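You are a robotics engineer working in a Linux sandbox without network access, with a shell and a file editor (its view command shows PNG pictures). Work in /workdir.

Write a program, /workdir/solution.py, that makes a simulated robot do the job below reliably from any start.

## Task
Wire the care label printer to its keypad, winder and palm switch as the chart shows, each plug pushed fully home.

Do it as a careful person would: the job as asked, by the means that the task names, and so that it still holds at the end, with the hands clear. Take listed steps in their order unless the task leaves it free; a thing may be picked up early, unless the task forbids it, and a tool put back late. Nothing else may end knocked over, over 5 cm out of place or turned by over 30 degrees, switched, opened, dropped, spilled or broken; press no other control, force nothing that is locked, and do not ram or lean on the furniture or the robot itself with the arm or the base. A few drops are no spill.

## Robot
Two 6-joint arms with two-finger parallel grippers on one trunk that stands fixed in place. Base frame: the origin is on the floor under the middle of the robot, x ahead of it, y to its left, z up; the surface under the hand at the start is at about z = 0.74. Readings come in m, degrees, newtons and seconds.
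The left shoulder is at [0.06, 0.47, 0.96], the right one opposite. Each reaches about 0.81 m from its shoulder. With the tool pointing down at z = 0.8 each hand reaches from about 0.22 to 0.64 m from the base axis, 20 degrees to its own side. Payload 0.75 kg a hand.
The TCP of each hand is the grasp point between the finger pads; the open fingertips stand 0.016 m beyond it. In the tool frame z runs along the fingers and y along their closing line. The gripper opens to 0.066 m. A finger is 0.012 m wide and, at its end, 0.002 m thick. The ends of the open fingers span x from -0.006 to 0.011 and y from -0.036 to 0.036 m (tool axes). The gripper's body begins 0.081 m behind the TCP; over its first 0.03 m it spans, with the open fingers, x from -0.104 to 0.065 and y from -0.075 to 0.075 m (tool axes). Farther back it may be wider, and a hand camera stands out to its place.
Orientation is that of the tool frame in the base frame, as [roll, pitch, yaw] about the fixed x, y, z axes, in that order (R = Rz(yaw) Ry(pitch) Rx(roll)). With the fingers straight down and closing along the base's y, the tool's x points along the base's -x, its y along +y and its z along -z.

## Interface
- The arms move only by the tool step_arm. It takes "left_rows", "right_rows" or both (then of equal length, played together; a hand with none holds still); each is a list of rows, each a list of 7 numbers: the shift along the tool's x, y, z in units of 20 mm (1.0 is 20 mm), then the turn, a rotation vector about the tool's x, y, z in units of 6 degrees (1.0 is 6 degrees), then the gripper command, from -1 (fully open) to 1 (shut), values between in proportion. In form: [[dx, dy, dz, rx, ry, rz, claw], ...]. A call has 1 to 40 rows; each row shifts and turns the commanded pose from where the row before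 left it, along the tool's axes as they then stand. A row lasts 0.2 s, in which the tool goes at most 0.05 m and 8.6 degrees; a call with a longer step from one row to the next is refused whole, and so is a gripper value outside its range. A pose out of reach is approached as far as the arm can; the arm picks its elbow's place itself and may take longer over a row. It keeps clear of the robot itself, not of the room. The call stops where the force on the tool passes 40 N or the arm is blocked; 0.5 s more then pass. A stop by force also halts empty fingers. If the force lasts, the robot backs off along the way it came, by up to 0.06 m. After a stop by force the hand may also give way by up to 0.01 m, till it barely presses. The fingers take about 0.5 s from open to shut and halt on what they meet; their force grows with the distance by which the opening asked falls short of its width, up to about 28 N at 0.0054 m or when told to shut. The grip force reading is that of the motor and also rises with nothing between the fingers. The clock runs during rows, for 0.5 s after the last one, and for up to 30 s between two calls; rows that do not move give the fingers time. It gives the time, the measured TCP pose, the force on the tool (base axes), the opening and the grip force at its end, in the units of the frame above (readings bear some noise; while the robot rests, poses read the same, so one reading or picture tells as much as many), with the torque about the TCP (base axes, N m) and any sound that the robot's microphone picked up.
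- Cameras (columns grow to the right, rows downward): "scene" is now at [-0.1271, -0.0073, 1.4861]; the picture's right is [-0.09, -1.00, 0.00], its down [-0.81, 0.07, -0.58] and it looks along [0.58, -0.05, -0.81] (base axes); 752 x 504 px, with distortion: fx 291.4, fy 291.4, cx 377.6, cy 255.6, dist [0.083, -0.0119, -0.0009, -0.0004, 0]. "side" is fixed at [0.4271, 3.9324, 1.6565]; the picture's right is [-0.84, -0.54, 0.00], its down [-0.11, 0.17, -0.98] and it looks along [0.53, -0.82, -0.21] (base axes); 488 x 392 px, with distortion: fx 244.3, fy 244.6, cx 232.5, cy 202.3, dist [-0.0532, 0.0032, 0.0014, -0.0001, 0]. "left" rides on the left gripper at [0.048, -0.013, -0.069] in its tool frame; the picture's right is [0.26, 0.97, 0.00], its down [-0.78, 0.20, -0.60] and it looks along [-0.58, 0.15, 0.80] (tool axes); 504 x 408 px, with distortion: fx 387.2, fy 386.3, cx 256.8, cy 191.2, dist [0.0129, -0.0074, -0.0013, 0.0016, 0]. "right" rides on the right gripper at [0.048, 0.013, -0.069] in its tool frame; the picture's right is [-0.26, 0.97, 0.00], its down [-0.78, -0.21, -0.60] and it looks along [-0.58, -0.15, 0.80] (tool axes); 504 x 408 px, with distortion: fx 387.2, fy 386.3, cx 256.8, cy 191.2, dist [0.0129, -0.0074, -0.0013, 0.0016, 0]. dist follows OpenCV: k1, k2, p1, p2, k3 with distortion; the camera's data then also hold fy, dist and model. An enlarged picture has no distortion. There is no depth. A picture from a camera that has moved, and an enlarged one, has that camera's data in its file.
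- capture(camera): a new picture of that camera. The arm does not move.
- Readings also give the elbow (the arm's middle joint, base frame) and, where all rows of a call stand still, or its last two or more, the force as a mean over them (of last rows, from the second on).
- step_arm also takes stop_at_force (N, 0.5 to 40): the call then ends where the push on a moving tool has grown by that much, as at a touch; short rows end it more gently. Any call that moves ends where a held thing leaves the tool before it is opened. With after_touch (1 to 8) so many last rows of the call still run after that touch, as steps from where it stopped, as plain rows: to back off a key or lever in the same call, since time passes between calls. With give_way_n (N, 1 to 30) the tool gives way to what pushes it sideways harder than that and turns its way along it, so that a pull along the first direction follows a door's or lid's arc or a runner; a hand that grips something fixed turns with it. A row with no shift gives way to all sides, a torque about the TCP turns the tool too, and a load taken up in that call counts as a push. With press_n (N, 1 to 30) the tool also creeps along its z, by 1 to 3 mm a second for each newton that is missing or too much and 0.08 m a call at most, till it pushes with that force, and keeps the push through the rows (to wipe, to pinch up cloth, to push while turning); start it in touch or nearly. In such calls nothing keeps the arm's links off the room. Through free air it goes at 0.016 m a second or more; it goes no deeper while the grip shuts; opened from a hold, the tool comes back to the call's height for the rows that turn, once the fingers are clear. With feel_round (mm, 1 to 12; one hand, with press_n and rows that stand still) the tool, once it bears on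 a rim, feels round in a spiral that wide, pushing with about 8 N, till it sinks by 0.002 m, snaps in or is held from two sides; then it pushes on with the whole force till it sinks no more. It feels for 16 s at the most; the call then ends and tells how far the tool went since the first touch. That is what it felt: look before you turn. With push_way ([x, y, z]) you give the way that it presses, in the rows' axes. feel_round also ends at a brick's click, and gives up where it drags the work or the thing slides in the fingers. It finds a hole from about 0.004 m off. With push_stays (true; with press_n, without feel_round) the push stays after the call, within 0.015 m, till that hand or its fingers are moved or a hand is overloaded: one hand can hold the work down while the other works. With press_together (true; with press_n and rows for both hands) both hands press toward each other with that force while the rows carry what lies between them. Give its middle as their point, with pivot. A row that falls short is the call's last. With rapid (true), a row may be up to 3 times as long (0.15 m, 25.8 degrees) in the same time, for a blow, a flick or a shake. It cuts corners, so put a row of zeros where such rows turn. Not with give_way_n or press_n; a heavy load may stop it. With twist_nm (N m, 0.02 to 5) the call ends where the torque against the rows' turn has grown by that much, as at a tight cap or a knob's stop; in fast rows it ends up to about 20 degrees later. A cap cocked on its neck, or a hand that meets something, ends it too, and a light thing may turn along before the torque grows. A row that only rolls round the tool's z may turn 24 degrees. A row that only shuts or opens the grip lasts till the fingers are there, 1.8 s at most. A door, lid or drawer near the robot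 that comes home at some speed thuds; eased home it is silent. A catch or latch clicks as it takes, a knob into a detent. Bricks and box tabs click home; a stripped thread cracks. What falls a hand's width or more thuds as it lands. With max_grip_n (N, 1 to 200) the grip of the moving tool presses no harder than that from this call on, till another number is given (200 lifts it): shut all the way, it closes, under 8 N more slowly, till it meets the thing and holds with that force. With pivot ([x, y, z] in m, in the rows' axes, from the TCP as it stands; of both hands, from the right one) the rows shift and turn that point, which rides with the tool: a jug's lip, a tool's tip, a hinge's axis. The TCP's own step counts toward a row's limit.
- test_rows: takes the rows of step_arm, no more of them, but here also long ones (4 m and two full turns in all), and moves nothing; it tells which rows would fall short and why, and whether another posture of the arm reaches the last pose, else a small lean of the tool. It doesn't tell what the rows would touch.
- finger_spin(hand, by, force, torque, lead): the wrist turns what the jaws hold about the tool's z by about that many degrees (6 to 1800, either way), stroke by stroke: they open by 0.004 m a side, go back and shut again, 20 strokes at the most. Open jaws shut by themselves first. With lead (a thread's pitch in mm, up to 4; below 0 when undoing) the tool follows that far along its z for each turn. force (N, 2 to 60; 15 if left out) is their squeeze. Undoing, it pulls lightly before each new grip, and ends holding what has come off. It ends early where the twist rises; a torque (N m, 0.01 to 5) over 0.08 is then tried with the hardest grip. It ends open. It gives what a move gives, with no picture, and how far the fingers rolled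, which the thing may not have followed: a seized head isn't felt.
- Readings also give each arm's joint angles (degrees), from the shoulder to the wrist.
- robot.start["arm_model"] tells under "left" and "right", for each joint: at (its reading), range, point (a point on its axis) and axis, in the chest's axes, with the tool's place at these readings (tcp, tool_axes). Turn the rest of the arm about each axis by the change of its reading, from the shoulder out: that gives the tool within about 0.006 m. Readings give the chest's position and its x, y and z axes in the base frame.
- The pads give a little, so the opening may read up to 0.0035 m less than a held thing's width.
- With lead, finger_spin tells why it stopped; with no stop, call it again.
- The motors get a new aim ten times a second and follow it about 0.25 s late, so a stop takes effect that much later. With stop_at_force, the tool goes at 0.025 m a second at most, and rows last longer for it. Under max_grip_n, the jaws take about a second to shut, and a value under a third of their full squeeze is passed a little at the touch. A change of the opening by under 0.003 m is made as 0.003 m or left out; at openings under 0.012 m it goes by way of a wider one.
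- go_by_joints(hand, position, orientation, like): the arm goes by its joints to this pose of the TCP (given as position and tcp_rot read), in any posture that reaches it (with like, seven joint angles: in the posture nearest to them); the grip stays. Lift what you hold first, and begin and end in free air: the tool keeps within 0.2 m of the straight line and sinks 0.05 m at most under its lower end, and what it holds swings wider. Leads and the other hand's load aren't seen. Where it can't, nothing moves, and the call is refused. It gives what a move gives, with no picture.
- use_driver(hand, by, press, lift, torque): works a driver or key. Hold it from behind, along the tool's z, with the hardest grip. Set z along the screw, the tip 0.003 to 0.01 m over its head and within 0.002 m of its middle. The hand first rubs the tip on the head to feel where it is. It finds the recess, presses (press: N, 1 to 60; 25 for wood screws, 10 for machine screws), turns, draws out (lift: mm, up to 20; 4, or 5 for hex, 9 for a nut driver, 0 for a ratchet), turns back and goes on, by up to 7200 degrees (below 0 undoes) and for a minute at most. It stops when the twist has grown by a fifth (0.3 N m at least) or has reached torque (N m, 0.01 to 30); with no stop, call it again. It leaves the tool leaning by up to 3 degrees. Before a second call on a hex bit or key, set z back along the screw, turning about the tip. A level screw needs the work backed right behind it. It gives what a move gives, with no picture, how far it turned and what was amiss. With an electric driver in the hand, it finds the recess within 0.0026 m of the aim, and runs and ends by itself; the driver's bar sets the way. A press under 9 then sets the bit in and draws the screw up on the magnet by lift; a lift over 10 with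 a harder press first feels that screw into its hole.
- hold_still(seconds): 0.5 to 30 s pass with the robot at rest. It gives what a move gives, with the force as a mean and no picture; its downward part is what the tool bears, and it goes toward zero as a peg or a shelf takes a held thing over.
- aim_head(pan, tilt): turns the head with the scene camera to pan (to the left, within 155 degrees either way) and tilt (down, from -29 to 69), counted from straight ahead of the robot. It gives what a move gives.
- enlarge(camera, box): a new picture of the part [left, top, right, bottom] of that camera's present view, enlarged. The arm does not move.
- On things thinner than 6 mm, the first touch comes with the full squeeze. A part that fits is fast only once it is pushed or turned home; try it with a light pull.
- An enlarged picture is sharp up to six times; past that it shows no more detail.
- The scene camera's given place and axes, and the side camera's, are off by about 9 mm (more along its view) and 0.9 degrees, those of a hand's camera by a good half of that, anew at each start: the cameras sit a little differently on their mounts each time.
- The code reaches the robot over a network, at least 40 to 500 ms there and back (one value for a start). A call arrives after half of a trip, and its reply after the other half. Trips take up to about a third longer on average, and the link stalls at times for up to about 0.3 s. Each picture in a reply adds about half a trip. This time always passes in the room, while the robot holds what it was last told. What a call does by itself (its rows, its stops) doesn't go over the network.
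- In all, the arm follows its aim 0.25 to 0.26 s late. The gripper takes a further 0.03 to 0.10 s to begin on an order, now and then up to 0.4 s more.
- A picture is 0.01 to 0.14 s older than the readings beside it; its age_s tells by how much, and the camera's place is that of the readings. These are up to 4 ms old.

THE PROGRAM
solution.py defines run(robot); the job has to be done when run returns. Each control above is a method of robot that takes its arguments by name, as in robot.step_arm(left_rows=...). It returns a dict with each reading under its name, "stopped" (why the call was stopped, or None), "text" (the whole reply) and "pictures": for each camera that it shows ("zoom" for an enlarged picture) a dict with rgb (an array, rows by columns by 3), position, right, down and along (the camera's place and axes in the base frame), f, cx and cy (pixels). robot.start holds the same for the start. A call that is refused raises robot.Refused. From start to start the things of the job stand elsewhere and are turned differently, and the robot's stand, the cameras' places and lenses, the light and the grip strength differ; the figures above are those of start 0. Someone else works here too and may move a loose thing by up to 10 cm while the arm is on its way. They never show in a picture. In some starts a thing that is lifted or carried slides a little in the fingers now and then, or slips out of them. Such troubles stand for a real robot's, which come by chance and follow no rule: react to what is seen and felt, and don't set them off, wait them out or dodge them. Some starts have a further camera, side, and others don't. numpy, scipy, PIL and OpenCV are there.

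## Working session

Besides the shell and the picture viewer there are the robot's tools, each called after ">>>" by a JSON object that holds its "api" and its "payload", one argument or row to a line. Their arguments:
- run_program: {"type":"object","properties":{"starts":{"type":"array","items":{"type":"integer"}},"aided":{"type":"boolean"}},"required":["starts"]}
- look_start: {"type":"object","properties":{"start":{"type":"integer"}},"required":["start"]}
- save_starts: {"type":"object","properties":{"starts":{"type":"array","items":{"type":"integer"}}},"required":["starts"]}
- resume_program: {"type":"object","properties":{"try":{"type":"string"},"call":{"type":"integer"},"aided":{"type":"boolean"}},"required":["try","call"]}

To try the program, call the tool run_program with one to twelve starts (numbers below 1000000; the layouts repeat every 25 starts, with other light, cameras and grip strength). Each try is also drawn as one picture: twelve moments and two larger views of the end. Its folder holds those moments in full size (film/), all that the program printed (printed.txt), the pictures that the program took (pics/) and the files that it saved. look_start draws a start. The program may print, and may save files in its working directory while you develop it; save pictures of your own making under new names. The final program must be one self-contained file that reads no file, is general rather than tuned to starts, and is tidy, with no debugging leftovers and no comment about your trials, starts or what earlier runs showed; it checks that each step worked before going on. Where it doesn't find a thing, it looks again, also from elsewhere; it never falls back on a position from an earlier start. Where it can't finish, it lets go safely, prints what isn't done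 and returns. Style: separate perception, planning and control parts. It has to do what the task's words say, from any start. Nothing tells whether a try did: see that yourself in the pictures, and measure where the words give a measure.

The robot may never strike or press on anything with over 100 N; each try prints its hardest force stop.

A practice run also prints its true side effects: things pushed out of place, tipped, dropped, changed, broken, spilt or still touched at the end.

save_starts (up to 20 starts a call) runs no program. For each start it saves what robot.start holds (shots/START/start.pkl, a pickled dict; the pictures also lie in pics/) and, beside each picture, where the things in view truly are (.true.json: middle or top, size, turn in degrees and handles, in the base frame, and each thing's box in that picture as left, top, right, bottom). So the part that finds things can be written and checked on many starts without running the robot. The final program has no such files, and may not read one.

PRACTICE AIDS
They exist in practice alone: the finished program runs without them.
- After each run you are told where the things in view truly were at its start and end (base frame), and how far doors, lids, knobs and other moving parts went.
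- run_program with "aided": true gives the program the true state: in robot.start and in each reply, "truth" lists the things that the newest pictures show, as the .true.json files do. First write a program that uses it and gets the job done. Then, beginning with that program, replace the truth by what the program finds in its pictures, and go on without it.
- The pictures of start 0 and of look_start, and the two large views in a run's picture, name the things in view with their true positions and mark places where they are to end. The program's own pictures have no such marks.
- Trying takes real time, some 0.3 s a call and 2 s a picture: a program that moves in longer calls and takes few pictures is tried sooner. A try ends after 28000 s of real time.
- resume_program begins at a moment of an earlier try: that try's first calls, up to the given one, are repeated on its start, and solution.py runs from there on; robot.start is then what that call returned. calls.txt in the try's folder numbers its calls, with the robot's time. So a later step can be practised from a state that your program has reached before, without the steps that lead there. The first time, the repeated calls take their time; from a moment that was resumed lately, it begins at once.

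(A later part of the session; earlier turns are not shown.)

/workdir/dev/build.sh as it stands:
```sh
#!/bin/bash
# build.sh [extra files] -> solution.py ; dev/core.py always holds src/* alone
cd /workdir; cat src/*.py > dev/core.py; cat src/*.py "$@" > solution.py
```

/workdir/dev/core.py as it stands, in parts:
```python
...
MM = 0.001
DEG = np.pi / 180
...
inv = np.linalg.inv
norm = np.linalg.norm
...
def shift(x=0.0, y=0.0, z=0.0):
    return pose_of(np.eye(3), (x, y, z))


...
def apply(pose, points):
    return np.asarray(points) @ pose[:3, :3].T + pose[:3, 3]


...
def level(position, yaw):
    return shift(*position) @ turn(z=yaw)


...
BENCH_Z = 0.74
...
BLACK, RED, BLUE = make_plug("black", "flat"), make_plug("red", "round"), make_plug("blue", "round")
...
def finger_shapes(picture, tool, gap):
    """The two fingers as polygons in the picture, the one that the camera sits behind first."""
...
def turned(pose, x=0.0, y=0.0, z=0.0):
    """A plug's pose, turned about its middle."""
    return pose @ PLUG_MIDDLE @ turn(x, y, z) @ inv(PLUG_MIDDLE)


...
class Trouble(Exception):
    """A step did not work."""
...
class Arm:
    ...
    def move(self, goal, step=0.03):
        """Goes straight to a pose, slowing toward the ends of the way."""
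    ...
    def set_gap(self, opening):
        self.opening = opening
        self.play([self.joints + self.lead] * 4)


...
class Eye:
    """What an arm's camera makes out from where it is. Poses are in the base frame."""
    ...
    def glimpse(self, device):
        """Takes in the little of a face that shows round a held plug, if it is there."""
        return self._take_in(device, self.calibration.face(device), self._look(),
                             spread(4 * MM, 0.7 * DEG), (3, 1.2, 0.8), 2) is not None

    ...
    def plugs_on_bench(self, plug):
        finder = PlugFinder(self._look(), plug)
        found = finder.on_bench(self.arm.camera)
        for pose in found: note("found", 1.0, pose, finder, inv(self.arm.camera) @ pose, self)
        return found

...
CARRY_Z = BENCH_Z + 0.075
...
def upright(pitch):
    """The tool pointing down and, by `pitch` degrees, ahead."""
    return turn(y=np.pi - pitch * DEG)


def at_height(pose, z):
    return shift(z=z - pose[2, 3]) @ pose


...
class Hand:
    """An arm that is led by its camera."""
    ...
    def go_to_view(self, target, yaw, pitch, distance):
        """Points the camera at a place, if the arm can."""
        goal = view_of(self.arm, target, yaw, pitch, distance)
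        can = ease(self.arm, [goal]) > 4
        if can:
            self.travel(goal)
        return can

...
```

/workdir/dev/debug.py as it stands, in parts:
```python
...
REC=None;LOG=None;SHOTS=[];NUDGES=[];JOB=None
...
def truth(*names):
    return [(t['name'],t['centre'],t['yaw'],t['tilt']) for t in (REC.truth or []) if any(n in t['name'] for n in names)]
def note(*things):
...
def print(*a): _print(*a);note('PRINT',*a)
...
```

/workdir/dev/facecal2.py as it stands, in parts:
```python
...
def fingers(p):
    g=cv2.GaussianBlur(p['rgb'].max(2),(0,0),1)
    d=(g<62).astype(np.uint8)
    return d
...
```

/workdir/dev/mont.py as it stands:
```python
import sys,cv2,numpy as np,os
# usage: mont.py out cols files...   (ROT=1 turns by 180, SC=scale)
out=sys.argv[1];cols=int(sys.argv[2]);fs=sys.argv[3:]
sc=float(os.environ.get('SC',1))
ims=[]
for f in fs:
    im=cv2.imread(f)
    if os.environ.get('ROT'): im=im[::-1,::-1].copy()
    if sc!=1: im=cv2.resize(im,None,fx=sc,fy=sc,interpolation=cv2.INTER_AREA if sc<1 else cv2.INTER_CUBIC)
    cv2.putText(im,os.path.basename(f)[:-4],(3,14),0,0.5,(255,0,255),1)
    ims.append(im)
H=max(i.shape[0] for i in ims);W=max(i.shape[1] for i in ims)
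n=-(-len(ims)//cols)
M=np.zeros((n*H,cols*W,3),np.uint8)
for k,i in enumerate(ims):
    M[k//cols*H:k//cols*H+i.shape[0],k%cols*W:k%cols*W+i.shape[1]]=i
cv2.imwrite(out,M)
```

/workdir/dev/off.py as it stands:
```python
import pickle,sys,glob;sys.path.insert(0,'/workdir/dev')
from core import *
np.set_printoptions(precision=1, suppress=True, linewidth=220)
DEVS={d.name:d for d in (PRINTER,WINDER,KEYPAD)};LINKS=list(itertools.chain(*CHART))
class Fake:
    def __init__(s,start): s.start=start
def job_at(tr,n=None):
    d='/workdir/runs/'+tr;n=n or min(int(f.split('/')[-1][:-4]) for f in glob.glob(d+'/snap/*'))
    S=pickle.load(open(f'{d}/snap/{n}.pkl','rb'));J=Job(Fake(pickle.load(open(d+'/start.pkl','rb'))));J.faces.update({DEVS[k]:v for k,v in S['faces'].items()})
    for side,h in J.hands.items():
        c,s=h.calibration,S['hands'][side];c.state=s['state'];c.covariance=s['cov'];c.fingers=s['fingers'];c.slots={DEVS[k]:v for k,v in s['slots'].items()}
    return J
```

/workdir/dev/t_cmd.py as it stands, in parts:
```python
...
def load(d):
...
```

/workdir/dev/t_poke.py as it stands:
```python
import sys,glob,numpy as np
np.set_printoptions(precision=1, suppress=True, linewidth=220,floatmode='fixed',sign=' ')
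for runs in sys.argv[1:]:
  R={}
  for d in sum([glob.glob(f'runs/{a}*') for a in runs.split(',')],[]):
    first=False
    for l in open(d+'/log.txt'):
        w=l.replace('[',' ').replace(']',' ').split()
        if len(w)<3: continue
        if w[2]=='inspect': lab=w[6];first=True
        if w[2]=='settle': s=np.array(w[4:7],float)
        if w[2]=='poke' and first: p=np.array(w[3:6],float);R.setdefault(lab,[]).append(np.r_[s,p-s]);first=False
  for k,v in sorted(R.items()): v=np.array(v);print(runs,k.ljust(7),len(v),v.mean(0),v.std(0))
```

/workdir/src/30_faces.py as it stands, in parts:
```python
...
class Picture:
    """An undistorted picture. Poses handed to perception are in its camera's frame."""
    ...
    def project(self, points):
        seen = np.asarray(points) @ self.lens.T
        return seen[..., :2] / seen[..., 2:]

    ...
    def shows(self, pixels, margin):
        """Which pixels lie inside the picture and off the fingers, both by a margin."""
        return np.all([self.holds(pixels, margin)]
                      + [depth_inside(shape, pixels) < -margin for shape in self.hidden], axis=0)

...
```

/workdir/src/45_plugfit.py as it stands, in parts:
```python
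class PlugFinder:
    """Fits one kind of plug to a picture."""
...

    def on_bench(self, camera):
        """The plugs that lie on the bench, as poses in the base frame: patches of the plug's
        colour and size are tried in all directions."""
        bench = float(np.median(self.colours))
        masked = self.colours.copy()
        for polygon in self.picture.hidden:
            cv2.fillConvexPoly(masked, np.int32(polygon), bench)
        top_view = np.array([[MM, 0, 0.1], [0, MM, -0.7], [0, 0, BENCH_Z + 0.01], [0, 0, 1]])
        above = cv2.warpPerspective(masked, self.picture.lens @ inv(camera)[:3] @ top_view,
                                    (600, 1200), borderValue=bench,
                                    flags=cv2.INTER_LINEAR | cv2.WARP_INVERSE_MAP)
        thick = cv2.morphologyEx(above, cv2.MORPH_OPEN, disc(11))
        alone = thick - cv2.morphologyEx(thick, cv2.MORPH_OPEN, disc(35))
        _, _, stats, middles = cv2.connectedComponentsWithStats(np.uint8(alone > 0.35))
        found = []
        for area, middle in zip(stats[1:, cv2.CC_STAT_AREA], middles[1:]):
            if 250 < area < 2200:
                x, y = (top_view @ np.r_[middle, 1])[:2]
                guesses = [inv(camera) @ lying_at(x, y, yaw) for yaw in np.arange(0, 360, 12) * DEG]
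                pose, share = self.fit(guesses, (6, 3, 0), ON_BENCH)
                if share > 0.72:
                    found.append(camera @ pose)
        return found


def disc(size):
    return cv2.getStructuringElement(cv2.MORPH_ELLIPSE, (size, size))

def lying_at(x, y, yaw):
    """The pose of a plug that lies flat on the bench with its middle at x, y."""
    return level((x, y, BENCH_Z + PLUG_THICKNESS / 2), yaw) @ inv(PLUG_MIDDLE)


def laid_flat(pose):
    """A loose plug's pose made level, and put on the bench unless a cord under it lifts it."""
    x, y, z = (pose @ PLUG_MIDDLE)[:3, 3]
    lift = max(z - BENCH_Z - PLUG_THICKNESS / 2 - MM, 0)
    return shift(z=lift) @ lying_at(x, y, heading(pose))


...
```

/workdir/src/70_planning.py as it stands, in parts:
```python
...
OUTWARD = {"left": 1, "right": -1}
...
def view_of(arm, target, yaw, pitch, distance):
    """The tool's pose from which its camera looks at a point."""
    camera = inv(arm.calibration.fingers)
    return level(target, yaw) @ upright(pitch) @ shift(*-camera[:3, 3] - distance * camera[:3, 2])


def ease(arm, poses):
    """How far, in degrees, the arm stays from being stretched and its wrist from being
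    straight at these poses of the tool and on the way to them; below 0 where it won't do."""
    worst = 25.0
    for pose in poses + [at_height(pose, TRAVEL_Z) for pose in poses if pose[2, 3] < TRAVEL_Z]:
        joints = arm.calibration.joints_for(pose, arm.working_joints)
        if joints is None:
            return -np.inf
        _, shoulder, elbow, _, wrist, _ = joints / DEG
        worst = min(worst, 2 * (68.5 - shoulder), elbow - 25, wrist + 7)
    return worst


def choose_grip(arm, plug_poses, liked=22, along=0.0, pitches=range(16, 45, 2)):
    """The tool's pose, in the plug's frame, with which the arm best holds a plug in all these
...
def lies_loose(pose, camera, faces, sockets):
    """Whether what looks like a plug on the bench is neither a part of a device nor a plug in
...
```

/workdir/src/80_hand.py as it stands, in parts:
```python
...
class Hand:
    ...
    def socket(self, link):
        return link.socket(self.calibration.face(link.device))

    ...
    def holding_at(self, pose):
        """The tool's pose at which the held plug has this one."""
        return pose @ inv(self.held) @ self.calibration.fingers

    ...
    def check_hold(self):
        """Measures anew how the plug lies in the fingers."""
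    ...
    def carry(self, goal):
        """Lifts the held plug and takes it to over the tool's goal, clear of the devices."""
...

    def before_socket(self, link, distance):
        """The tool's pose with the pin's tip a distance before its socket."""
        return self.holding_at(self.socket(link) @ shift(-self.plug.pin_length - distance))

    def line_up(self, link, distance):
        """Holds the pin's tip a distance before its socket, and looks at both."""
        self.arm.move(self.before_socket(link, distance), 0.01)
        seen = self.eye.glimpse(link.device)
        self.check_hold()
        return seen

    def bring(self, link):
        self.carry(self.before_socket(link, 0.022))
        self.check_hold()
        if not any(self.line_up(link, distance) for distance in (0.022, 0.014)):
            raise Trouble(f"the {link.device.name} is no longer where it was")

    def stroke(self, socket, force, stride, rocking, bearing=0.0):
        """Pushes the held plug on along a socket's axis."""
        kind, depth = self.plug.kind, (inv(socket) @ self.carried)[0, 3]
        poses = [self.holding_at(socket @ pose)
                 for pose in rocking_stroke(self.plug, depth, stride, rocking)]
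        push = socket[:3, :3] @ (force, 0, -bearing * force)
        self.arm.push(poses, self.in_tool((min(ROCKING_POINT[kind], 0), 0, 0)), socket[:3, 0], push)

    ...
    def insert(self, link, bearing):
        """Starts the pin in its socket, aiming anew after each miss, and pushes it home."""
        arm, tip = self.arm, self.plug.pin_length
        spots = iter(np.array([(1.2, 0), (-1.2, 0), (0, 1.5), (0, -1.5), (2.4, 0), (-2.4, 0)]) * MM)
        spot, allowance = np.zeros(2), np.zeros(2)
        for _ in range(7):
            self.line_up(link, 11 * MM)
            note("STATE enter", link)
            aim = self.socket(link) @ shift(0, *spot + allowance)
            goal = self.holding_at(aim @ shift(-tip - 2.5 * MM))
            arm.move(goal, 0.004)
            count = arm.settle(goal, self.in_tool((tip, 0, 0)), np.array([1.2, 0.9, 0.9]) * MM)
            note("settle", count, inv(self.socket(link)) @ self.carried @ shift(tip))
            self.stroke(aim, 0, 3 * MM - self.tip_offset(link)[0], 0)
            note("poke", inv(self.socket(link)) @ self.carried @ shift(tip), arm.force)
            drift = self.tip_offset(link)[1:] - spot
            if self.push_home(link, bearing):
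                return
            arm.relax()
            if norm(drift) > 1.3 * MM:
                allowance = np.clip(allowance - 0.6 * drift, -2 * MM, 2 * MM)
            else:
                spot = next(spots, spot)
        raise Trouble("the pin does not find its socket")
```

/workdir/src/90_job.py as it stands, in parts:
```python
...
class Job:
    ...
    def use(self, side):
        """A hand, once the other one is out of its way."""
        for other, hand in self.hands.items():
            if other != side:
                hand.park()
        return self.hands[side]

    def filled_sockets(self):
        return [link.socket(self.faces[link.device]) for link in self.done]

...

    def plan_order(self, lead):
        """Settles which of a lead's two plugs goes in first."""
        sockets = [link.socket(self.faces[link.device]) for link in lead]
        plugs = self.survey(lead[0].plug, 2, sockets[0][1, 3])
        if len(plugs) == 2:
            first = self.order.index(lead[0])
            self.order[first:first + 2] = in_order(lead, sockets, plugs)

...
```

```bash
cd /workdir && python - <<'E'
def sub(p,a,b):
    s=open(p).read();assert s.count(a)==1,(p,a,s.count(a));open(p,'w').write(s.replace(a,b))
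sub('src/80_hand.py','''    def before_socket(self, link, distance):
        """The tool's pose with the pin's tip a distance before its socket."""
        return self.holding_at(self.socket(link) @ shift(-self.plug.pin_length - distance))

    def line_up(self, link, distance):
        """Holds the pin's tip a distance before its socket, and looks at both."""
        self.arm.move(self.before_socket(link, distance), 0.01)
        seen = self.eye.glimpse(link.device)
        self.check_hold()
        return seen

    def bring(self, link):
        self.carry(self.before_socket(link, 0.022))
        self.check_hold()
        if not any(self.line_up(link, distance) for distance in (0.022, 0.014)):
            raise Trouble(f"the {link.device.name} is no longer where it was")
''','''    def before_socket(self, link, distance, aside):
        """The tool's pose with the pin's tip a distance before its socket and to its left."""
        return self.holding_at(self.socket(link) @ shift(-self.plug.pin_length - distance, aside))

    def line_up(self, link, distance, aside=0.0):
        """Holds the pin's tip before its socket, and looks at both."""
        self.arm.move(self.before_socket(link, distance, aside), 0.01)
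        seen = self.eye.glimpse(link.device)
        self.check_hold()
        return seen

    def bring(self, link):
        """Takes the held plug to its device, a little aside so that the camera, which sits off
        the hand's middle, sees the socket between the fingers."""
        aside = 0.4 * inv(self.calibration.fingers)[1, 3]
        self.carry(self.before_socket(link, 0.022, aside))
        self.check_hold()
        if not any(self.line_up(link, 0.022, share * aside) for share in (1, 2.2, 0)):
            raise Trouble(f"the {link.device.name} is no longer where it was")
''')
sub('src/80_hand.py','self.stroke(aim, 0, 3 * MM','self.stroke(aim, 0.3, 3 * MM')
E
dev/build.sh dev/debug.py; python - <<'E'
import sys;sys.path.insert(0,'/workdir/dev')
from off import *
J=job_at('030_start31')
for s,h in J.hands.items(): print(s,inv(h.calibration.fingers)[:3,3]*1000, (level((0,0,0),0)@upright(22))[:3,1])
E
python - <<'E'
import sys,glob;sys.path.insert(0,'/workdir/dev')
from off import *
for d in sorted(glob.glob('/workdir/runs/0[23][0689]*')):
    try: J=job_at(d.split('/')[-1])
    except Exception: continue
    print(d[-9:],*[inv(h.calibration.fingers)[:3,3]*1000 for s,h in J.hands.items()])
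E
```

```text
left [ 51.6 -20.  -76.8] [0. 1. 0.]
right [ 50.4  14.  -73.7] [0. 1. 0.]
26_start0 [ 41.5  -9.6 -61. ] [ 50.2   9.7 -68.6]
26_start5 [ 47.9  -6.7 -68.9] [ 50.5  14.7 -73.9]
26_start6 [ 56.5 -13.  -79.1] [ 48.9  16.5 -76.9]
26_start7 [ 48.1  -8.5 -65.2] [ 45.4  17.3 -72.3]
26_start8 [ 46.7  -8.1 -69.7] [ 44.6  16.2 -71. ]
26_start9 [ 52.9 -17.4 -76.9] [ 50.7   9.1 -72.7]
8_start10 [ 41.9  -9.6 -70.2] [ 49.3  11.9 -68.3]
8_start11 [ 44.2 -12.4 -70.8] [ 43.9  13.7 -63.1]
8_start12 [ 49.4 -10.8 -72.9] [ 41.7   8.5 -61.8]
8_start13 [ 50.3 -13.2 -78.8] [ 47.3  15.4 -76.5]
8_start14 [ 46.1 -12.  -68.2] [ 47.1   8.7 -65.9]
29_start0 [ 41.5  -9.6 -61. ] [ 50.2   9.7 -68.6]
9_start10 [ 41.9  -9.7 -70.2] [ 49.3  11.9 -68.3]
9_start13 [ 50.3 -13.2 -78.7] [ 47.4  15.4 -76.4]
29_start3 [ 45.9 -14.9 -70.4] [ 51.   16.4 -75.5]
29_start8 [ 46.7  -8.1 -69.7] [ 44.6  16.2 -71. ]
29_start9 [ 52.9 -17.4 -76.9] [ 50.7   9.2 -72.6]
0_start26 [ 43.3 -12.5 -71.7] [ 48.1   8.2 -68.8]
0_start27 [ 49.4 -12.5 -71.8] [ 53.1  11.4 -81.5]
0_start29 [ 52.5  -8.1 -76.7] [ 43.1  16.2 -69.5]
0_start30 [ 47.7 -14.2 -75.5] [ 45.   17.  -79.5]
0_start31 [ 51.6 -20.  -76.8] [ 50.4  14.  -73.7]
0_start32 [ 45.7 -12.3 -66. ] [ 47.1   9.4 -79. ]
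0_start33 [ 45.6 -11.1 -71.2] [ 46.   10.9 -74.8]
0_start38 [ 49.5 -16.5 -66.5] [ 50.6  13.  -68.1]
```

```bash
cd /workdir && grep -l "left the tool\|has left\|leaves" runs/*/log.txt; grep -h "stopped\|heard" runs/*/log.txt | cut -d' ' -f3- | sort | uniq -c | sort -rn | head; grep -c "shifted in\|not rightly" runs/0{19,26,28,29,30}*/log.txt | grep -v ':0'; python - <<'E'
import glob,re
for d in sorted(glob.glob('/workdir/runs/0*/log.txt')):
    if int(d.split('/')[-2][:3])<19: continue
    lab=''
    for l in open(d):
        w=l.replace('[',' ').replace(']',' ').split()
        if len(w)>6 and w[2]=='inspect': lab=w[6]
        if len(w)==10 and w[2]=='plug' and float(w[3])>.8 and abs(float(w[8]))>4.5: print(d.split('/')[-2],lab,l.strip())
E
```

```text
runs/028_start10/log.txt
    150     heard: snap
      1 PRINT black plug in OUT of the keypad: the left arm stopped in row 8 (left hand): the held thing left the tool; the commanded pose is now the measured one
      1 PRINT black plug in DATA of the printer: the right arm stopped in row 3 (right hand): the arm was blocked; the commanded pose is now the measured one
      1    stopped stopped in row 8 (left hand): the held thing left the tool; the commanded pose is now the measured one
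      1    stopped stopped in row 3 (right hand): the arm was blocked; the commanded pose is now the measured one
      1     heard: pop
runs/026_start6/log.txt:1
runs/028_start14/log.txt:1
runs/029_start10/log.txt:1
runs/029_start8/log.txt:3
019_start3 OUT 67 138.4 plug 0.81 [ -0.2  -1.2   1.2  -0.  -10.   -2.6]
019_start3 OUT 70 141.5 plug 0.96 [ -0.   -0.4   2.8  -2.7 -11.1  -1.8]
019_start4 OUT 136 219.1 plug 0.92 [ 1.   0.1  0.4 -0.6 -4.6 -0.6]
026_start6 OUT 67 119.8 plug 0.98 [-1.5  0.1  1.2  1.  -7.3  1.7]
028_start14 OUT 70 125.9 plug 0.99 [-0.4 -0.1  0.7  1.2 -7.9 -0. ]
029_start10 DATA 76 150.2 plug 1.0 [-0.3 -0.2 -1.  -0.7 -8.4 -1.1]
```

```bash
cd /workdir && cat > dev/drop.py <<'E'
# ---- development only: the hand lets each plug fall twice on the way
_bring=Hand.bring;DROPS=Counter();RNG=None
def bring(self,link):
    global RNG
    if RNG is None: RNG=np.random.default_rng(int(abs(REC.start['left_position'][0])*1e4))
    if DROPS[link]>=2: return _bring(self,link)
    DROPS[link]+=1;stage=RNG.choice(['lift','over','over','line']);arm=self.arm
    if stage=='lift': arm.move(self.holding_at(at_height(self.carried,CARRY_Z)),.02)
    else: self.carry(self.before_socket(link,.022,0))
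    if stage=='line': arm.move(self.before_socket(link,.022,0),.01)
    t=RNG.normal(size=3)*(12,1,10)*DEG;t[1]=RNG.uniform(-25,0)*DEG
    try: arm.move(self.holding_at(turned(self.carried,*t)))
    except Trouble: pass
    arm.set_gap(.026);arm.set_gap(0)
    note('DROP',stage,t/DEG)
    raise Trouble('dropped on purpose')
Hand.bring=bring
_pob=Eye.plugs_on_bench
def pob(self,plug):
    r=_pob(self,plug);note('TRUTH',[t for t in truth(plug.colour+' plug') if t[1][2]<.78]);return r
Eye.plugs_on_bench=pob
E
dev/build.sh dev/debug.py dev/drop.py; python -c "import solution"; python - <<'E'
import json,glob
print(json.load(open(sorted(glob.glob('/workdir/shots/0/*scene*true.json')+glob.glob('/workdir/shots/0/pics/*scene*true.json'))[0])).__repr__()[:900])
E
```

```text
{'time_s': 0.0, 'things': [{'name': 'black lead', 'centre': [0.353, 0.043, 0.743], 'corners': [[0.438, 0.116, 0.747], [0.364, 0.119, 0.742], [0.322, -0.024, 0.742], [0.39, -0.062, 0.747]], 'top_z': 0.747, 'box': [318, 248, 381, 281]}, {'name': 'black plug', 'centre': [0.463, 0.11, 0.747], 'size': [0.018, 0.015, 0.055], 'yaw': -105.0, 'tilt': 90, 'foot_top_z': [0.74, 0.755], 'box': [321, 235, 329, 249]}, {'name': 'black plug', 'centre': [0.415, -0.069, 0.747], 'size': [0.018, 0.015, 0.055], 'yaw': -105.0, 'tilt': 90, 'foot_top_z': [0.74, 0.755], 'box': [378, 243, 385, 258]}, {'name': 'blue lead', 'centre': [0.32, -0.35, 0.743], 'corners': [[0.399, -0.397, 0.747], [0.337, -0.251, 0.747], [0.288, -0.294, 0.742], [0.334, -0.413, 0.742]], 'top_z': 0.747, 'box': [444, 249, 498, 284]}, {'name': 'blue plug', 'centre': [0.368, -0.231, 0.747], 'size': [0.018, 0.015, 0.076], 'yaw': -57.0, 'tilt': 9
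```

>>> {"api": "run_program", "payload": {
  "starts": [31,35,36,39],
  "aided": true
}}

```text
start 31: the program ran to its end; ended at 1568 s after 798 calls; force stops 0; side effects: none; picture: runs/031_start31/film.png
truly, at the start (base frame, m): black lead middle [0.334, 0.016, 0.743]; black plug middle [0.376, 0.138, 0.747], turned -65.0 degrees; black plug middle [0.454, -0.03, 0.747], turned -65.0 degrees; blue lead middle [0.329, -0.296, 0.743]; blue plug middle [0.421, -0.216, 0.747], turned -90.0 degrees; blue plug middle [0.421, -0.376, 0.747], turned -90.0 degrees; red lead middle [0.276, -0.287, 0.743]; red plug middle [0.398, -0.135, 0.747], turned -89.0 degrees; label keypad middle [0.575, 0.073, 0.782], turned -84.0 degrees; palm switch middle [0.384, -0.461, 0.77], turned -89.0 degrees; care label printer middle [0.56, -0.15, 0.82], turned -90.0 degrees; label winder middle [0.589, -0.382, 0.807], turned -90.0 degrees
truly, at the end (base frame, m): black lead middle [0.396, -0.006, 0.764]; black plug middle [0.496, 0.065, 0.784], turned -85.0 degrees; black plug middle [0.482, -0.075, 0.785], turned -90.0 degrees; blue lead middle [0.415, -0.308, 0.775]; blue plug middle [0.492, -0.225, 0.785], turned -90.0 degrees; blue plug middle [0.521, -0.382, 0.785], turned -90.0 degrees; red lead middle [0.328, -0.286, 0.752]; red plug middle [0.492, -0.15, 0.785], turned -90.0 degrees; palm switch middle [0.384, -0.461, 0.77], turned -89.0 degrees; label winder middle [0.589, -0.382, 0.807], turned -90.0 degrees; care label printer middle [0.56, -0.15, 0.82], turned -90.0 degrees; label keypad middle [0.575, 0.073, 0.782], turned -84.0 degrees
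black plug in OUT of the keypad: dropped on purpose
black plug in OUT of the keypad: dropped on purpose
black plug in DATA of the printer: dropped on purpose
black plug in DATA of the printer: dropped on purpose
blue plug in WINDER of the printer: dropped on purpose
blue plug in WINDER of the printer: dropped on purpose
blue plug in IN of the winder: dropped on purpose
blue plug in IN of the winder: dropped on purpose
red plug in SWITCH of the printer: dropped on purpose
red plug in SWITCH of the printer: dropped on purpose
done: black plug in OUT of the keypad
done: black plug in DATA of the printer
done: blue plug in WINDER of the printer
done: blue plug in IN of the winder
done: red plug in SWITCH of the printer

start 35: the program ran to its end; ended at 1511 s after 820 calls; force stops 0; side effects: none; picture: runs/031_start35/film.png
truly, at the start (base frame, m): black lead middle [0.274, 0.056, 0.743]; black plug middle [0.4, 0.084, 0.747], turned -123.0 degrees; black plug middle [0.298, -0.07, 0.747], turned -122.0 degrees; blue lead middle [0.293, -0.17, 0.744]; blue plug middle [0.383, -0.086, 0.747], turned -86.0 degrees; blue plug middle [0.389, -0.246, 0.748], turned -88.0 degrees; red lead middle [0.326, -0.284, 0.743]; red plug middle [0.442, -0.127, 0.747], turned -87.0 degrees; label keypad middle [0.595, 0.078, 0.782], turned -103.0 degrees; care label printer middle [0.561, -0.141, 0.82], turned -90.0 degrees; palm switch middle [0.44, -0.453, 0.77], turned -86.0 degrees
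truly, at the end (base frame, m): black lead middle [0.413, 0.027, 0.768]; black plug middle [0.519, 0.096, 0.785], turned -103.0 degrees; black plug middle [0.482, -0.067, 0.784], turned -90.0 degrees; blue lead middle [0.42, -0.303, 0.775]; blue plug middle [0.494, -0.217, 0.785], turned -90.0 degrees; blue plug middle [0.525, -0.376, 0.785], turned -85.0 degrees; red lead middle [0.352, -0.285, 0.752]; red plug middle [0.494, -0.142, 0.785], turned -90.0 degrees; palm switch middle [0.44, -0.453, 0.77], turned -86.0 degrees; label winder middle [0.593, -0.371, 0.807], turned -85.0 degrees; care label printer middle [0.562, -0.141, 0.82], turned -90.0 degrees; label keypad middle [0.595, 0.078, 0.782], turned -103.0 degrees
black plug in DATA of the printer: dropped on purpose
black plug in DATA of the printer: dropped on purpose
black plug in OUT of the keypad: dropped on purpose
black plug in OUT of the keypad: dropped on purpose
blue plug in WINDER of the printer: dropped on purpose
blue plug in WINDER of the printer: dropped on purpose
blue plug in IN of the winder: dropped on purpose
blue plug in IN of the winder: dropped on purpose
blue plug in IN of the winder: the plug is out of the right hand's reach
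red plug in SWITCH of the printer: dropped on purpose
red plug in SWITCH of the printer: dropped on purpose
done: black plug in DATA of the printer
done: black plug in OUT of the keypad
done: blue plug in WINDER of the printer
done: blue plug in IN of the winder
done: red plug in SWITCH of the printer

start 36: the program ran to its end; ended at 1334 s after 805 calls; force stops 0; side effects: none; picture: runs/031_start36/film.png
truly, at the start (base frame, m): black lead middle [0.334, 0.091, 0.743]; black plug middle [0.453, 0.139, 0.747], turned -114.0 degrees; black plug middle [0.377, -0.03, 0.747], turned -114.0 degrees; blue lead middle [0.31, -0.245, 0.744]; blue plug middle [0.426, -0.221, 0.747], turned -121.0 degrees; blue plug middle [0.353, -0.363, 0.748], turned -121.0 degrees; red lead middle [0.314, -0.298, 0.744]; red plug middle [0.434, -0.159, 0.747], turned -98.0 degrees; label keypad middle [0.581, 0.102, 0.782], turned -76.0 degrees; care label printer middle [0.571, -0.145, 0.82], turned -81.0 degrees; palm switch middle [0.407, -0.483, 0.77], turned -92.0 degrees; label winder middle [0.552, -0.386, 0.807], turned -91.0 degrees
truly, at the end (base frame, m): black lead middle [0.404, -0.009, 0.766]; black plug middle [0.504, 0.082, 0.785], turned -76.0 degrees; black plug middle [0.482, -0.083, 0.785], turned -81.0 degrees; blue lead middle [0.408, -0.308, 0.768]; blue plug middle [0.515, -0.23, 0.785], turned -81.0 degrees; blue plug middle [0.484, -0.385, 0.785], turned -91.0 degrees; red lead middle [0.368, -0.305, 0.758]; red plug middle [0.504, -0.156, 0.785], turned -81.0 degrees; palm switch middle [0.407, -0.483, 0.77], turned -92.0 degrees; label winder middle [0.552, -0.386, 0.807], turned -91.0 degrees; care label printer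 middle [0.571, -0.145, 0.82], turned -81.0 degrees; label keypad middle [0.581, 0.102, 0.782], turned -76.0 degrees
black plug in OUT of the keypad: dropped on purpose
black plug in OUT of the keypad: dropped on purpose
black plug in DATA of the printer: dropped on purpose
black plug in DATA of the printer: dropped on purpose
blue plug in IN of the winder: dropped on purpose
blue plug in IN of the winder: dropped on purpose
blue plug in WINDER of the printer: dropped on purpose
blue plug in WINDER of the printer: dropped on purpose
red plug in SWITCH of the printer: dropped on purpose
red plug in SWITCH of the printer: dropped on purpose
done: black plug in OUT of the keypad
done: black plug in DATA of the printer
done: blue plug in IN of the winder
done: blue plug in WINDER of the printer
done: red plug in SWITCH of the printer

start 39: the program ran to its end; ended at 1410 s after 783 calls; force stops 0; side effects: none; picture: runs/031_start39/film.png
truly, at the start (base frame, m): black lead middle [0.34, -0.013, 0.743]; black plug middle [0.412, 0.093, 0.747], turned -80.0 degrees; black plug middle [0.443, -0.089, 0.747], turned -80.0 degrees; blue lead middle [0.318, -0.293, 0.743]; blue plug middle [0.419, -0.224, 0.747], turned -97.0 degrees; blue plug middle [0.401, -0.383, 0.747], turned -97.0 degrees; red lead middle [0.28, -0.297, 0.743]; red plug middle [0.401, -0.145, 0.747], turned -89.0 degrees; label winder middle [0.58, -0.383, 0.807], turned -89.0 degrees; palm switch middle [0.387, -0.471, 0.77], turned -89.0 degrees; label keypad middle [0.552, 0.085, 0.782], turned -79.0 degrees; care label printer middle [0.573, -0.145, 0.82], turned -79.0 degrees; wiring chart middle [0.769, -0.109, 0.935], turned -90.0 degrees
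truly, at the end (base frame, m): black lead middle [0.389, -0.021, 0.765]; black plug middle [0.475, 0.071, 0.784], turned -80.0 degrees; black plug middle [0.482, -0.086, 0.785], turned -79.0 degrees; blue lead middle [0.423, -0.313, 0.773]; blue plug middle [0.52, -0.231, 0.785], turned -79.0 degrees; blue plug middle [0.512, -0.384, 0.785], turned -89.0 degrees; red lead middle [0.336, -0.301, 0.752]; red plug middle [0.506, -0.157, 0.785], turned -79.0 degrees; palm switch middle [0.387, -0.471, 0.77], turned -89.0 degrees; label winder middle [0.581, -0.383, 0.807], turned -89.0 degrees; care label printer middle [0.573, -0.145, 0.82], turned -79.0 degrees; label keypad middle [0.553, 0.085, 0.782], turned -79.0 degrees
black plug in OUT of the keypad: dropped on purpose
black plug in OUT of the keypad: dropped on purpose
black plug in DATA of the printer: the plug is no longer where it was
black plug in DATA of the printer: the plug is no longer where it was
black plug in DATA of the printer: the plug is out of the right hand's reach
blue plug in WINDER of the printer: dropped on purpose
blue plug in WINDER of the printer: dropped on purpose
blue plug in IN of the winder: dropped on purpose
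blue plug in IN of the winder: dropped on purpose
red plug in SWITCH of the printer: dropped on purpose
red plug in SWITCH of the printer: dropped on purpose
black plug in DATA of the printer: dropped on purpose
black plug in DATA of the printer: dropped on purpose
done: black plug in OUT of the keypad
done: black plug in DATA of the printer
done: blue plug in WINDER of the printer
done: blue plug in IN of the winder
done: red plug in SWITCH of the printer
```

```bash
cd /workdir; python dev/sumlog.py 031 | grep -v '^ INSP' | grep -v 'on purpose@[0-9]*$' | cut -c1-230; python dev/t_poke.py 031; grep -B12 "out of the right" runs/031_start35/log.txt | cut -c1-200; grep -B9 "no longer\|out of the right" runs/031_start39/log.txt | cut -c1-200; grep -h TRUTH runs/031*/log.txt | grep -o "0\.7[0-9]*\], [-0-9.]*, [0-9]*" | awk '{print $1,$3}' | sort | uniq -c
```

```text
== 031_start31
112 OUT: share0.75@125 share0.75@128 poke(1.3,-0.3,-1.1) F11.0*@149(8.9,0.2,-0.3)>8.9
292 DATA: poke(1.1,1.,0.3) F9.5*@366(9.2,-0.3,0.6)>9.4
431 WINDER: poke(3.1,0.4,0.5) F11.0*@470(32.,0.2,0.6)>32.
592 IN: poke(4.5,0.5,1.) F11.0*@667(32.,0.4,1.1)>32.1
728 SWITCH: poke(3.5,0.3,1.) F11.0*@765(30.9,0.8,1.3)>32.1 INSP(-0.6,0.2,0.4,p-1.3)
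 share0.81@781 INSP(0.9,-0.6,-0.2,p-0.5)
 ['798', '1568.2']
== 031_start35
117 DATA: settle6 poke(0.7,-0.,-1.4) F11.0*@159(8.4,-0.1,-0.3)>8.7
303 OUT: poke(-0.1,-1.2,0.4) F9.5*@374(8.2,0.1,0.2)>8.7
441 WINDER: poke(3.3,0.5,0.7) F11.0*@477(30.9,0.7,0.4)>31.1
608 IN: !!the plug is out of the right hand's reach@629
684 SWITCH: poke(2.4,-0.,0.7) F11.0*@725(31.3,-0.1,0.8)>31.3 share0.84@734 INSP(-0.3,-0.1,0.4,p-0.8)
751 IN: poke(2.1,0.1,-0.1) F11.0*@788(30.3,0.5,0.6)>31. INSP(-0.,0.1,0.6,p-0.2)
 share0.76@806 INSP(0.2,-0.7,-0.1,p-0.7)
 ['820', '1510.4']
== 031_start36
107 OUT: poke(0.,-1.1,0.6) F9.5*@144(8.5,0.2,-0.3)>8.6
287 DATA: share0.8@343 poke(1.7,0.2,0.3) F9.5*@357(9.1,-0.8,-0.5)>9.4
422 IN: poke(2.3,0.7,0.2) F11.0*@465(31.4,0.2,1.)>31.4
597 WINDER: poke(2.,0.2,-0.4) F12.5*@672(30.9,0.4,0.7)>31.1
735 SWITCH: share0.81@749 poke(2.9,0.5,0.8) F9.5*@772(30.2,-0.6,1.1)>31.3 INSP(-0.1,0.2,0.4,p-0.9)
 ['805', '1333.7']
== 031_start39
108 OUT: poke(0.,-0.8,-0.5) F12.5*@146(8.7,0.3,-0.8)>8.7
156 DATA: !right hand out of reach, approached as@182 !right hand out of reach, approached as@183 !!the plug is no longer where it was@189
193 DATA: !right hand out of reach, approached as@219 !right hand out of reach, approached as@220 !!the plug is no longer where it was@226
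230 DATA: !!the plug is out of the right hand's reach@259
318 WINDER: poke(1.2,0.6,-0.8) F11.0*@362(31.4,1.1,0.7)>31.4
497 IN: poke(3.,0.6,1.3) F11.0*@552(29.6,1.5,1.1)>30.8
613 SWITCH: poke(4.2,0.3,0.5) F11.0*@650(32.2,0.3,0.7)>32.2 INSP(-0.8,0.2,0.4,p-0.7)
720 DATA: share0.83@732 share0.83@734 poke(1.1,1.1,-0.1) F9.5*@751(8.2,0.6,0.1)>8.5 INSP(0.1,0.3,0.4,p-0.)
 share0.79@775 INSP(0.3,-0.5,0.1,p-0.5)
 ['783', '1409.5']
031 DATA    4 [-2.4 -0.6 -0.3  3.5  1.2  0.1] [ 0.5  0.2  0.3  0.3  0.6  0.6]
031 IN      4 [-2.0 -0.4  0.3  5.0  0.9  0.3] [ 0.5  0.1  0.4  1.3  0.2  0.9]
031 OUT     4 [-2.6 -0.1 -0.1  2.9 -0.7 -0.1] [ 0.5  0.3  0.5  0.6  0.4  0.7]
031 SWITCH  4 [-2.2  0.1 -0.5  5.5  0.2  1.3] [ 0.7  0.5  0.3  1.0  0.4  0.3]
031 WINDER  4 [-2.4  0.2 -0.0  4.8  0.3  0.0] [ 0.6  0.2  0.3  1.2  0.2  0.8]
608 1167.1 plug 0.0 [ 0.  0.  0. -0.  0.  0.]
608 1167.1 inspect blue plug in IN of the winder None
611 1172.5 found 1.0 [ 486.4 -347.   746.9   -0.3    3.6    9.4]
611 1172.5 TRUTH [('blue plug', [0.478, -0.351, 0.747], -80.0, 90)]
613 1176.0 TRUTH [('blue plug', [0.478, -0.351, 0.747], -80.0, 90)]
615 1179.3 TRUTH [('blue plug', [0.478, -0.351, 0.747], -80.0, 90)]
618 1188.2 TRUTH [('blue plug', [0.478, -0.351, 0.747], -80.0, 90)]
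620 1191.1 TRUTH [('blue plug', [0.478, -0.351, 0.747], -80.0, 90)]
623 1196.4 found 1.0 [ 486.4 -348.   747.5    0.2    0.4    8.6]
623 1196.4 TRUTH [('blue plug', [0.478, -0.351, 0.747], -80.0, 90)]
625 1199.8 found 1.0 [ 451.6 -352.8  747.7   -0.3   -0.1 -169.7]
625 1199.8 TRUTH [('blue plug', [0.478, -0.351, 0.747], -80.0, 90)]
629 1207.3 PRINT blue plug in IN of the winder: the plug is out of the right hand's reach
175 331.1 TRUTH [('black plug', [0.443, -0.09, 0.747], -75.0, 90)]
178 339.4 found 1.0 [508.9 -46.1 748.5   0.4   0.8 158.4]
178 339.4 TRUTH [('black plug', [0.443, -0.09, 0.747], -75.0, 90)]
181 348.0 found 1.0 [ 122.7 -471.3  747.9    1.5   -0.4  132.5]
181 348.0 found 1.0 [ 542.9 -226.1  748.5    0.7    1.   -80.1]
181 348.0 TRUTH [('black plug', [0.443, -0.09, 0.747], -75.0, 90)]
182 354.4     right hand out of reach, approached as far as the arm can: row 18 (row 18: the arm would meet the robot's body; short by 0.004 m and 3.0 degrees)
183 355.8     right hand out of reach, approached as far as the arm can: row 3 (row 3: the arm would meet the robot's body; short by 0.005 m and 3.0 degrees)
185 357.5 plug 0.0 [-0. -0.  0.  0.  0. -0.]
189 364.8 PRINT black plug in DATA of the printer: the plug is no longer where it was
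--
212 414.8 found 1.0 [469.7 -91.1 747.7  -0.1  -0.1  14.4]
212 414.8 TRUTH [('black plug', [0.443, -0.09, 0.747], -75.0, 90)]
215 423.3 found 1.0 [539.9  82.7 748.6   0.3   1.   12.3]
215 423.3 TRUTH [('black plug', [0.443, -0.09, 0.747], -75.0, 90)]
218 431.6 found 1.0 [ 119.7 -469.2  748.     0.5   -0.3  133.4]
218 431.6 TRUTH [('black plug', [0.443, -0.09, 0.747], -75.0, 90)]
219 438.0     right hand out of reach, approached as far as the arm can: row 19 (row 19: the arm would meet the robot's body; short by 0.008 m and 5.0 degrees)
220 439.4     right hand out of reach, approached as far as the arm can: row 3 (row 3: the arm would meet the robot's body; short by 0.005 m and 3.0 degrees)
222 441.2 plug 0.0 [ 0.  0.  0. -0. -0.  0.]
226 448.3 PRINT black plug in DATA of the printer: the plug is no longer where it was
--
247 494.1 found 1.0 [469.5 -91.1 747.9   0.5   0.6  14.1]
247 494.1 found 1.0 [512.2 -50.1 748.3  -0.4   0.3  91.5]
247 494.1 TRUTH [('black plug', [0.443, -0.09, 0.747], -75.0, 90)]
249 499.2 found 1.0 [470.6 -90.7 747.8  -0.   -0.3  14.4]
249 499.2 TRUTH [('black plug', [0.443, -0.09, 0.747], -75.0, 90)]
252 507.7 found 1.0 [540.4  83.1 748.6   0.3   0.8  12.7]
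252 507.7 TRUTH [('black plug', [0.443, -0.09, 0.747], -75.0, 90)]
255 515.6 found 1.0 [ 143.6 -494.5  747.8   -0.2   -0.6  -45.2]
255 515.6 TRUTH [('black plug', [0.443, -0.09, 0.747], -75.0, 90)]
259 524.2 PRINT black plug in DATA of the printer: the plug is out of the right hand's reach
    461 0.747], 90
      3 0.748], 88
      2 0.748], 89
      6 0.748], 90
```

```bash
cd /workdir && ROT=1 SC=0.5 python dev/mont.py v/a.png 3 runs/031_start35/dbg/625.jpg runs/031_start39/dbg/{178,181,215,247,255}.jpg
```

```text
(no output)
```

View /workdir/v/a.png

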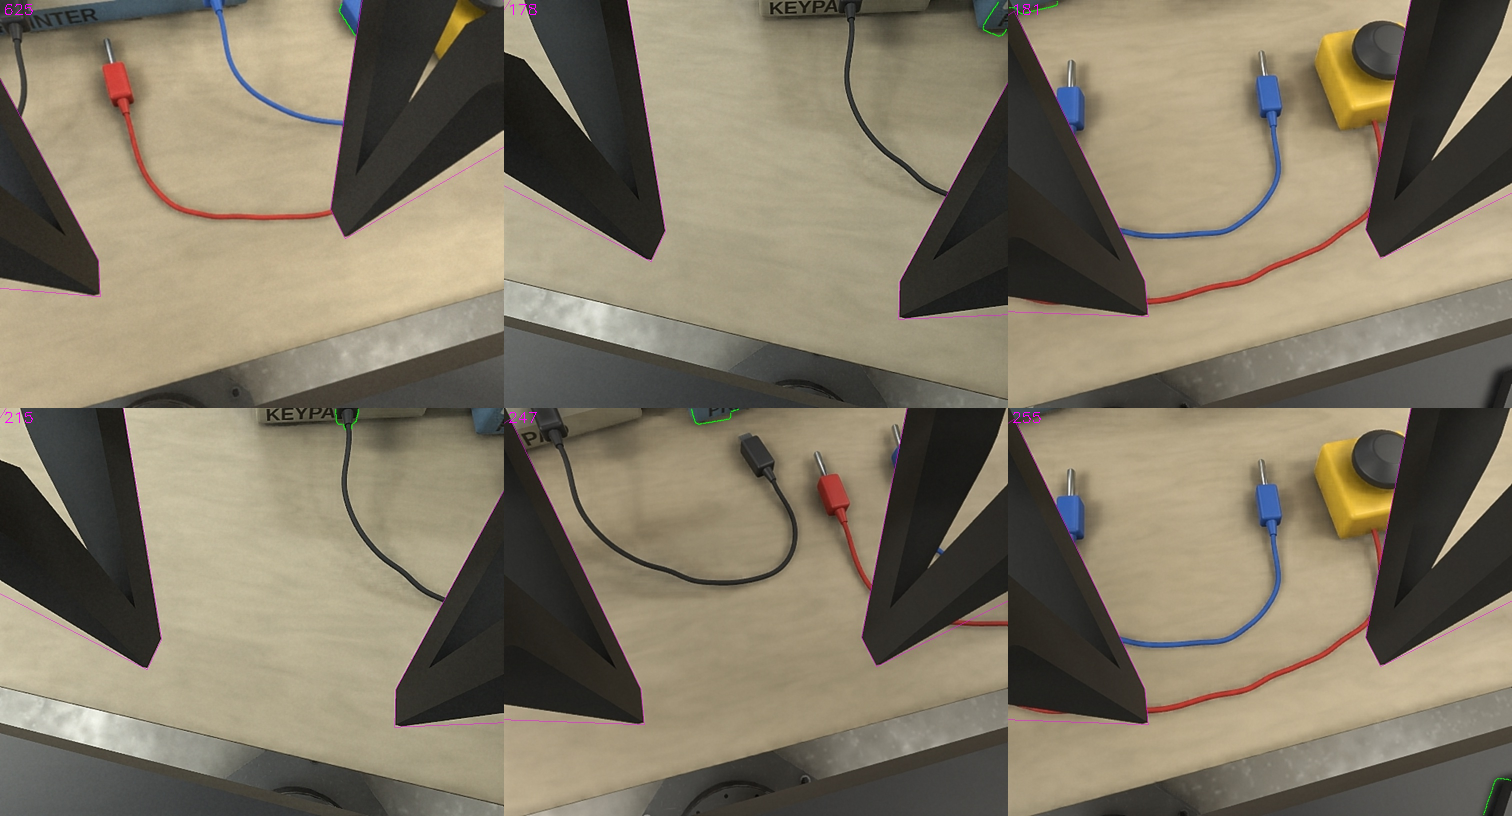

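```bash
cd /workdir && cat > dev/t_cover.py <<'E'
import sys;sys.path.insert(0,'/workdir/dev')
from off import *
J=job_at(sys.argv[1]);start=J.hands['left'].arm.robot.start
xs=np.arange(.56,.19,-.03);ys=np.arange(.36,-.58,-.02)
if 'r' in sys.argv[2]:
  for yaw in (-45,0,45):
    print('yaw',yaw,''.join('|' if abs(y)<.005 else ' ' for y in ys))
    for x in xs[::2]:
        row=''
        for y in ys:
            ok=[]
            for s,h in J.hands.items():
                try: ok.append(abs(y-.47*OUTWARD[s])<.72 and choose_grip(h.arm,[lying_at(x,y,yaw*DEG)],pitches=(16,30,44)) is not None)
                except Trouble: ok.append(False)
            row+='.LRB'[ok[0]+2*ok[1]]
        print(f'{x:.2f}  ',row)
if 'c' in sys.argv[2]:
  V=[]
  for x,y,pitch in survey_views(0):
    h=J.hands['left' if y>0 else 'right'];g=view_of(h.arm,(x,y,BENCH_Z),0,pitch,.3)
    if ease(h.arm,[g])<=4: print('cannot',x,y,pitch);continue
    f,c=h.arm.view_lens;P=Picture(dict(rgb=np.zeros((408,504,3)),f=f,cx=c[0],cy=c[1]));P.hidden=finger_shapes(P,h.calibration.fingers,.066)
    V.append((g@inv(h.calibration.fingers),P))
  print('     ',''.join('|' if abs(y)<.005 else ' ' for y in ys))
  for x in xs:
    print(f'{x:.2f} ',''.join(str(sum(PlugFinder.in_full_view(type('F',(),dict(picture=P,plug=BLUE)),inv(c)@lying_at(x,y,0)) for c,P in V)).replace('0','.') for y in ys))
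E
python - <<'E'
def sub(p,a,b):
    s=open(p).read();assert s.count(a)==1,(p,a,s.count(a));open(p,'w').write(s.replace(a,b))
sub('src/45_plugfit.py','''    def on_bench(self, camera):''','''    def in_full_view(self, pose):
        cloud = np.vstack([self.plug.parts["body"], self.plug.parts["boot"]])
        return self.picture.shows(self.picture.project(apply(pose, cloud)), 2).all()

    def on_bench(self, camera):''')
sub('src/45_plugfit.py','if share > 0.72:','if share > 0.72 and self.in_full_view(pose):')
sub('src/70_planning.py','''def ease(arm, poses):''','''def survey_views(near):
    """The places (x, y) on the bench to look at, with the tool's pitch: row by row, and in
    each row from the y `near` outward."""
    rows = ((0.39, -10, (0.26, 0.12, -0.05, -0.2, -0.35)),
            (0.46, 5, (0.19, 0.05, -0.12, -0.27, -0.42)),
            (0.3, -18, (0.33, 0.19, 0.05, -0.12, -0.27, -0.42)))
    return [(x, y, pitch) for x, pitch, ys in rows for y in sorted(ys, key=lambda y: abs(y - near))]


def ease(arm, poses):''')
s=open('src/90_job.py').read()
old=s[s.index('        found = []\n        for x, pitch in'):s.index('    def plan_order')]
sub('src/90_job.py',old,'''        found = []
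        for x, y, pitch in survey_views(near):
            hand = self.use("left" if y > 0 else "right")
            hand.go_to_view((x, y, BENCH_Z), 0, pitch, 0.3)
            for pose in hand.eye.plugs_on_bench(plug):
                if (lies_loose(pose, hand.arm.camera, self.faces, self.filled_sockets())
                        and all(norm(pose[:2, 3] - other[:2, 3]) > 0.02 for other in found)):
                    found.append(laid_flat(pose))
            if len(found) >= count:
                break
        return sorted(found, key=lambda pose: -pose[1, 3])

''')
E
dev/build.sh dev/debug.py; python dev/t_cover.py 030_start31 rc; python dev/t_cover.py 029_start0 c
```

```text
yaw -45                   |                            
0.56   LLLLLLLLLLLLLLLLLLLLL....RRRRRRRRRRRRRRRRRRRRRR
0.50   LLLLLLLLLLLLLLLLLLLLLLBBRRRRRRRRRRRRRRRRRRRRRRR
0.44   LLLLLLLLLLLLLLLLLLLLBBBBBBRRRRRRRRRRRRRRRRRRRRR
0.38   LLLLLLLLLLLLLLLLLLBBBBBBBBBRRRRRRRRRRRRRRRRRRRR
0.32   LLLLLLLLLLLLLLLLBBBBBBBBBBBBRRRRRRRRRRRRRRRRRRR
0.26   LLLLLLLLLLLLLLLBBBBBBBBBBBBBBRRRRRRRRRRRRRRRRRR
0.20   L.LLLLLLLLLLLLLBBBBBBBBBBBBBBRRRRRRRRRRRRRRRRRR
yaw 0                   |                            
0.56   LLLLLLLLLLLLLLLLLL.RRRRRRRRRRRRRRRRRRRRRRRRRRRR
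0.50   LLLLLLLLLLLLLLLLLBBBRRRRRRRRRRRRRRRRRRRRRRRRRRR
0.44   LLLLLLLLLLLLLLLLBBBBBRRRRRRRRRRRRRRRRRRRRRRRRRR
0.38   LLLLLLLLLLLLLLBBBBBBBBBRRRRRRRRRRRRRRRRRRRRRRRR
0.32   LLLLLLLLLLLLLLBBBBBBBBBRRRRRRRRRRRRRRRRRRRRRRRR
0.26   LLLLLLLLLLLLLBBBBBBBBBBBRRRRRRRRRRRRRRRRR...RRR
0.20   LLLLLLLLLLLLLBBBBBBBBBBBRRRRRRRRRRRRRRR......RR
yaw 45                   |                            
0.56   LLLLLLLLLLLL....RRRRRRRRRRRRRRRRRRRRRRRRRRRRRRR
0.50   LLLLLLLLLLLLLBBRRRRRRRRRRRRRRRRRRRRRRRRRRRRRRRR
0.44   LLLLLLLLLLLBBBBBBRRRRRRRRRRRRRRRRRRRRRRRRRRRRRR
0.38   LLLLLLLLLLBBBBBBBBBRRRRRRRRRRRRRRRRRRRRRRRRRRRR
0.32   LLLLLLLLLBBBBBBBBBBBBRRRRRRRRRRRRRRRRRRRRRRRRRR
0.26   LLLLLLLLBBBBBBBBBBBBBBRRRRRRRRRRRRRRRRRRRRRRRRR
0.20   LLLLLLLLBBBBBBBBBBBBBBRRRRRRRRRRRR...RRRRRRRRRR
                        |                            
0.56  12333333444333333333333333444544344444322222211
0.53  1123333334433333332332333344444333444322222211.
0.50  111233443343333334343333444533334454322222211..
0.47  22224555443554444444443445555344555543333322...
0.44  33333455554444334343433445444445554444443221111
0.41  23333444544444333343433344444445444444433221111
0.38  1233344344444443233344334344445333444443222112.
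0.35  122344334334433322232222333444233344432222222..
0.32  12223422322442321233232232244322222422221122...
0.29  2222233222223211111122222223222222232222222....
0.26  2111111211111111111.11111121111112221111121....
0.23  1221121232112122112112211211112222121122111..11
0.20  11211111121111111......111111112111111221111111
                        |                            
0.56  1233333344444544444454443444544344444332222211.
0.53  112333333444454433444443344454333444332222221..
0.50  11123344444445554455555444553333455332222221...
0.47  222245555546656555565555555545445555433333211..
0.44  33333456665555455554545555444455544444433211111
0.41  2333334566554545555454454444445444444433221111.
0.38  1233334455544544444454443444454434445542221121.
0.35  112344444444444443333333334443243444432222221..
0.32  11223333233333423323342322443323234422211221...
0.29  2222234322223321111233222224222222322222222....
0.26  2111122311112221111222111122111112311111121....
0.23  11111222111122211122221112222222222222221111111
0.20  11211111121111111......111111112111111221111111
```

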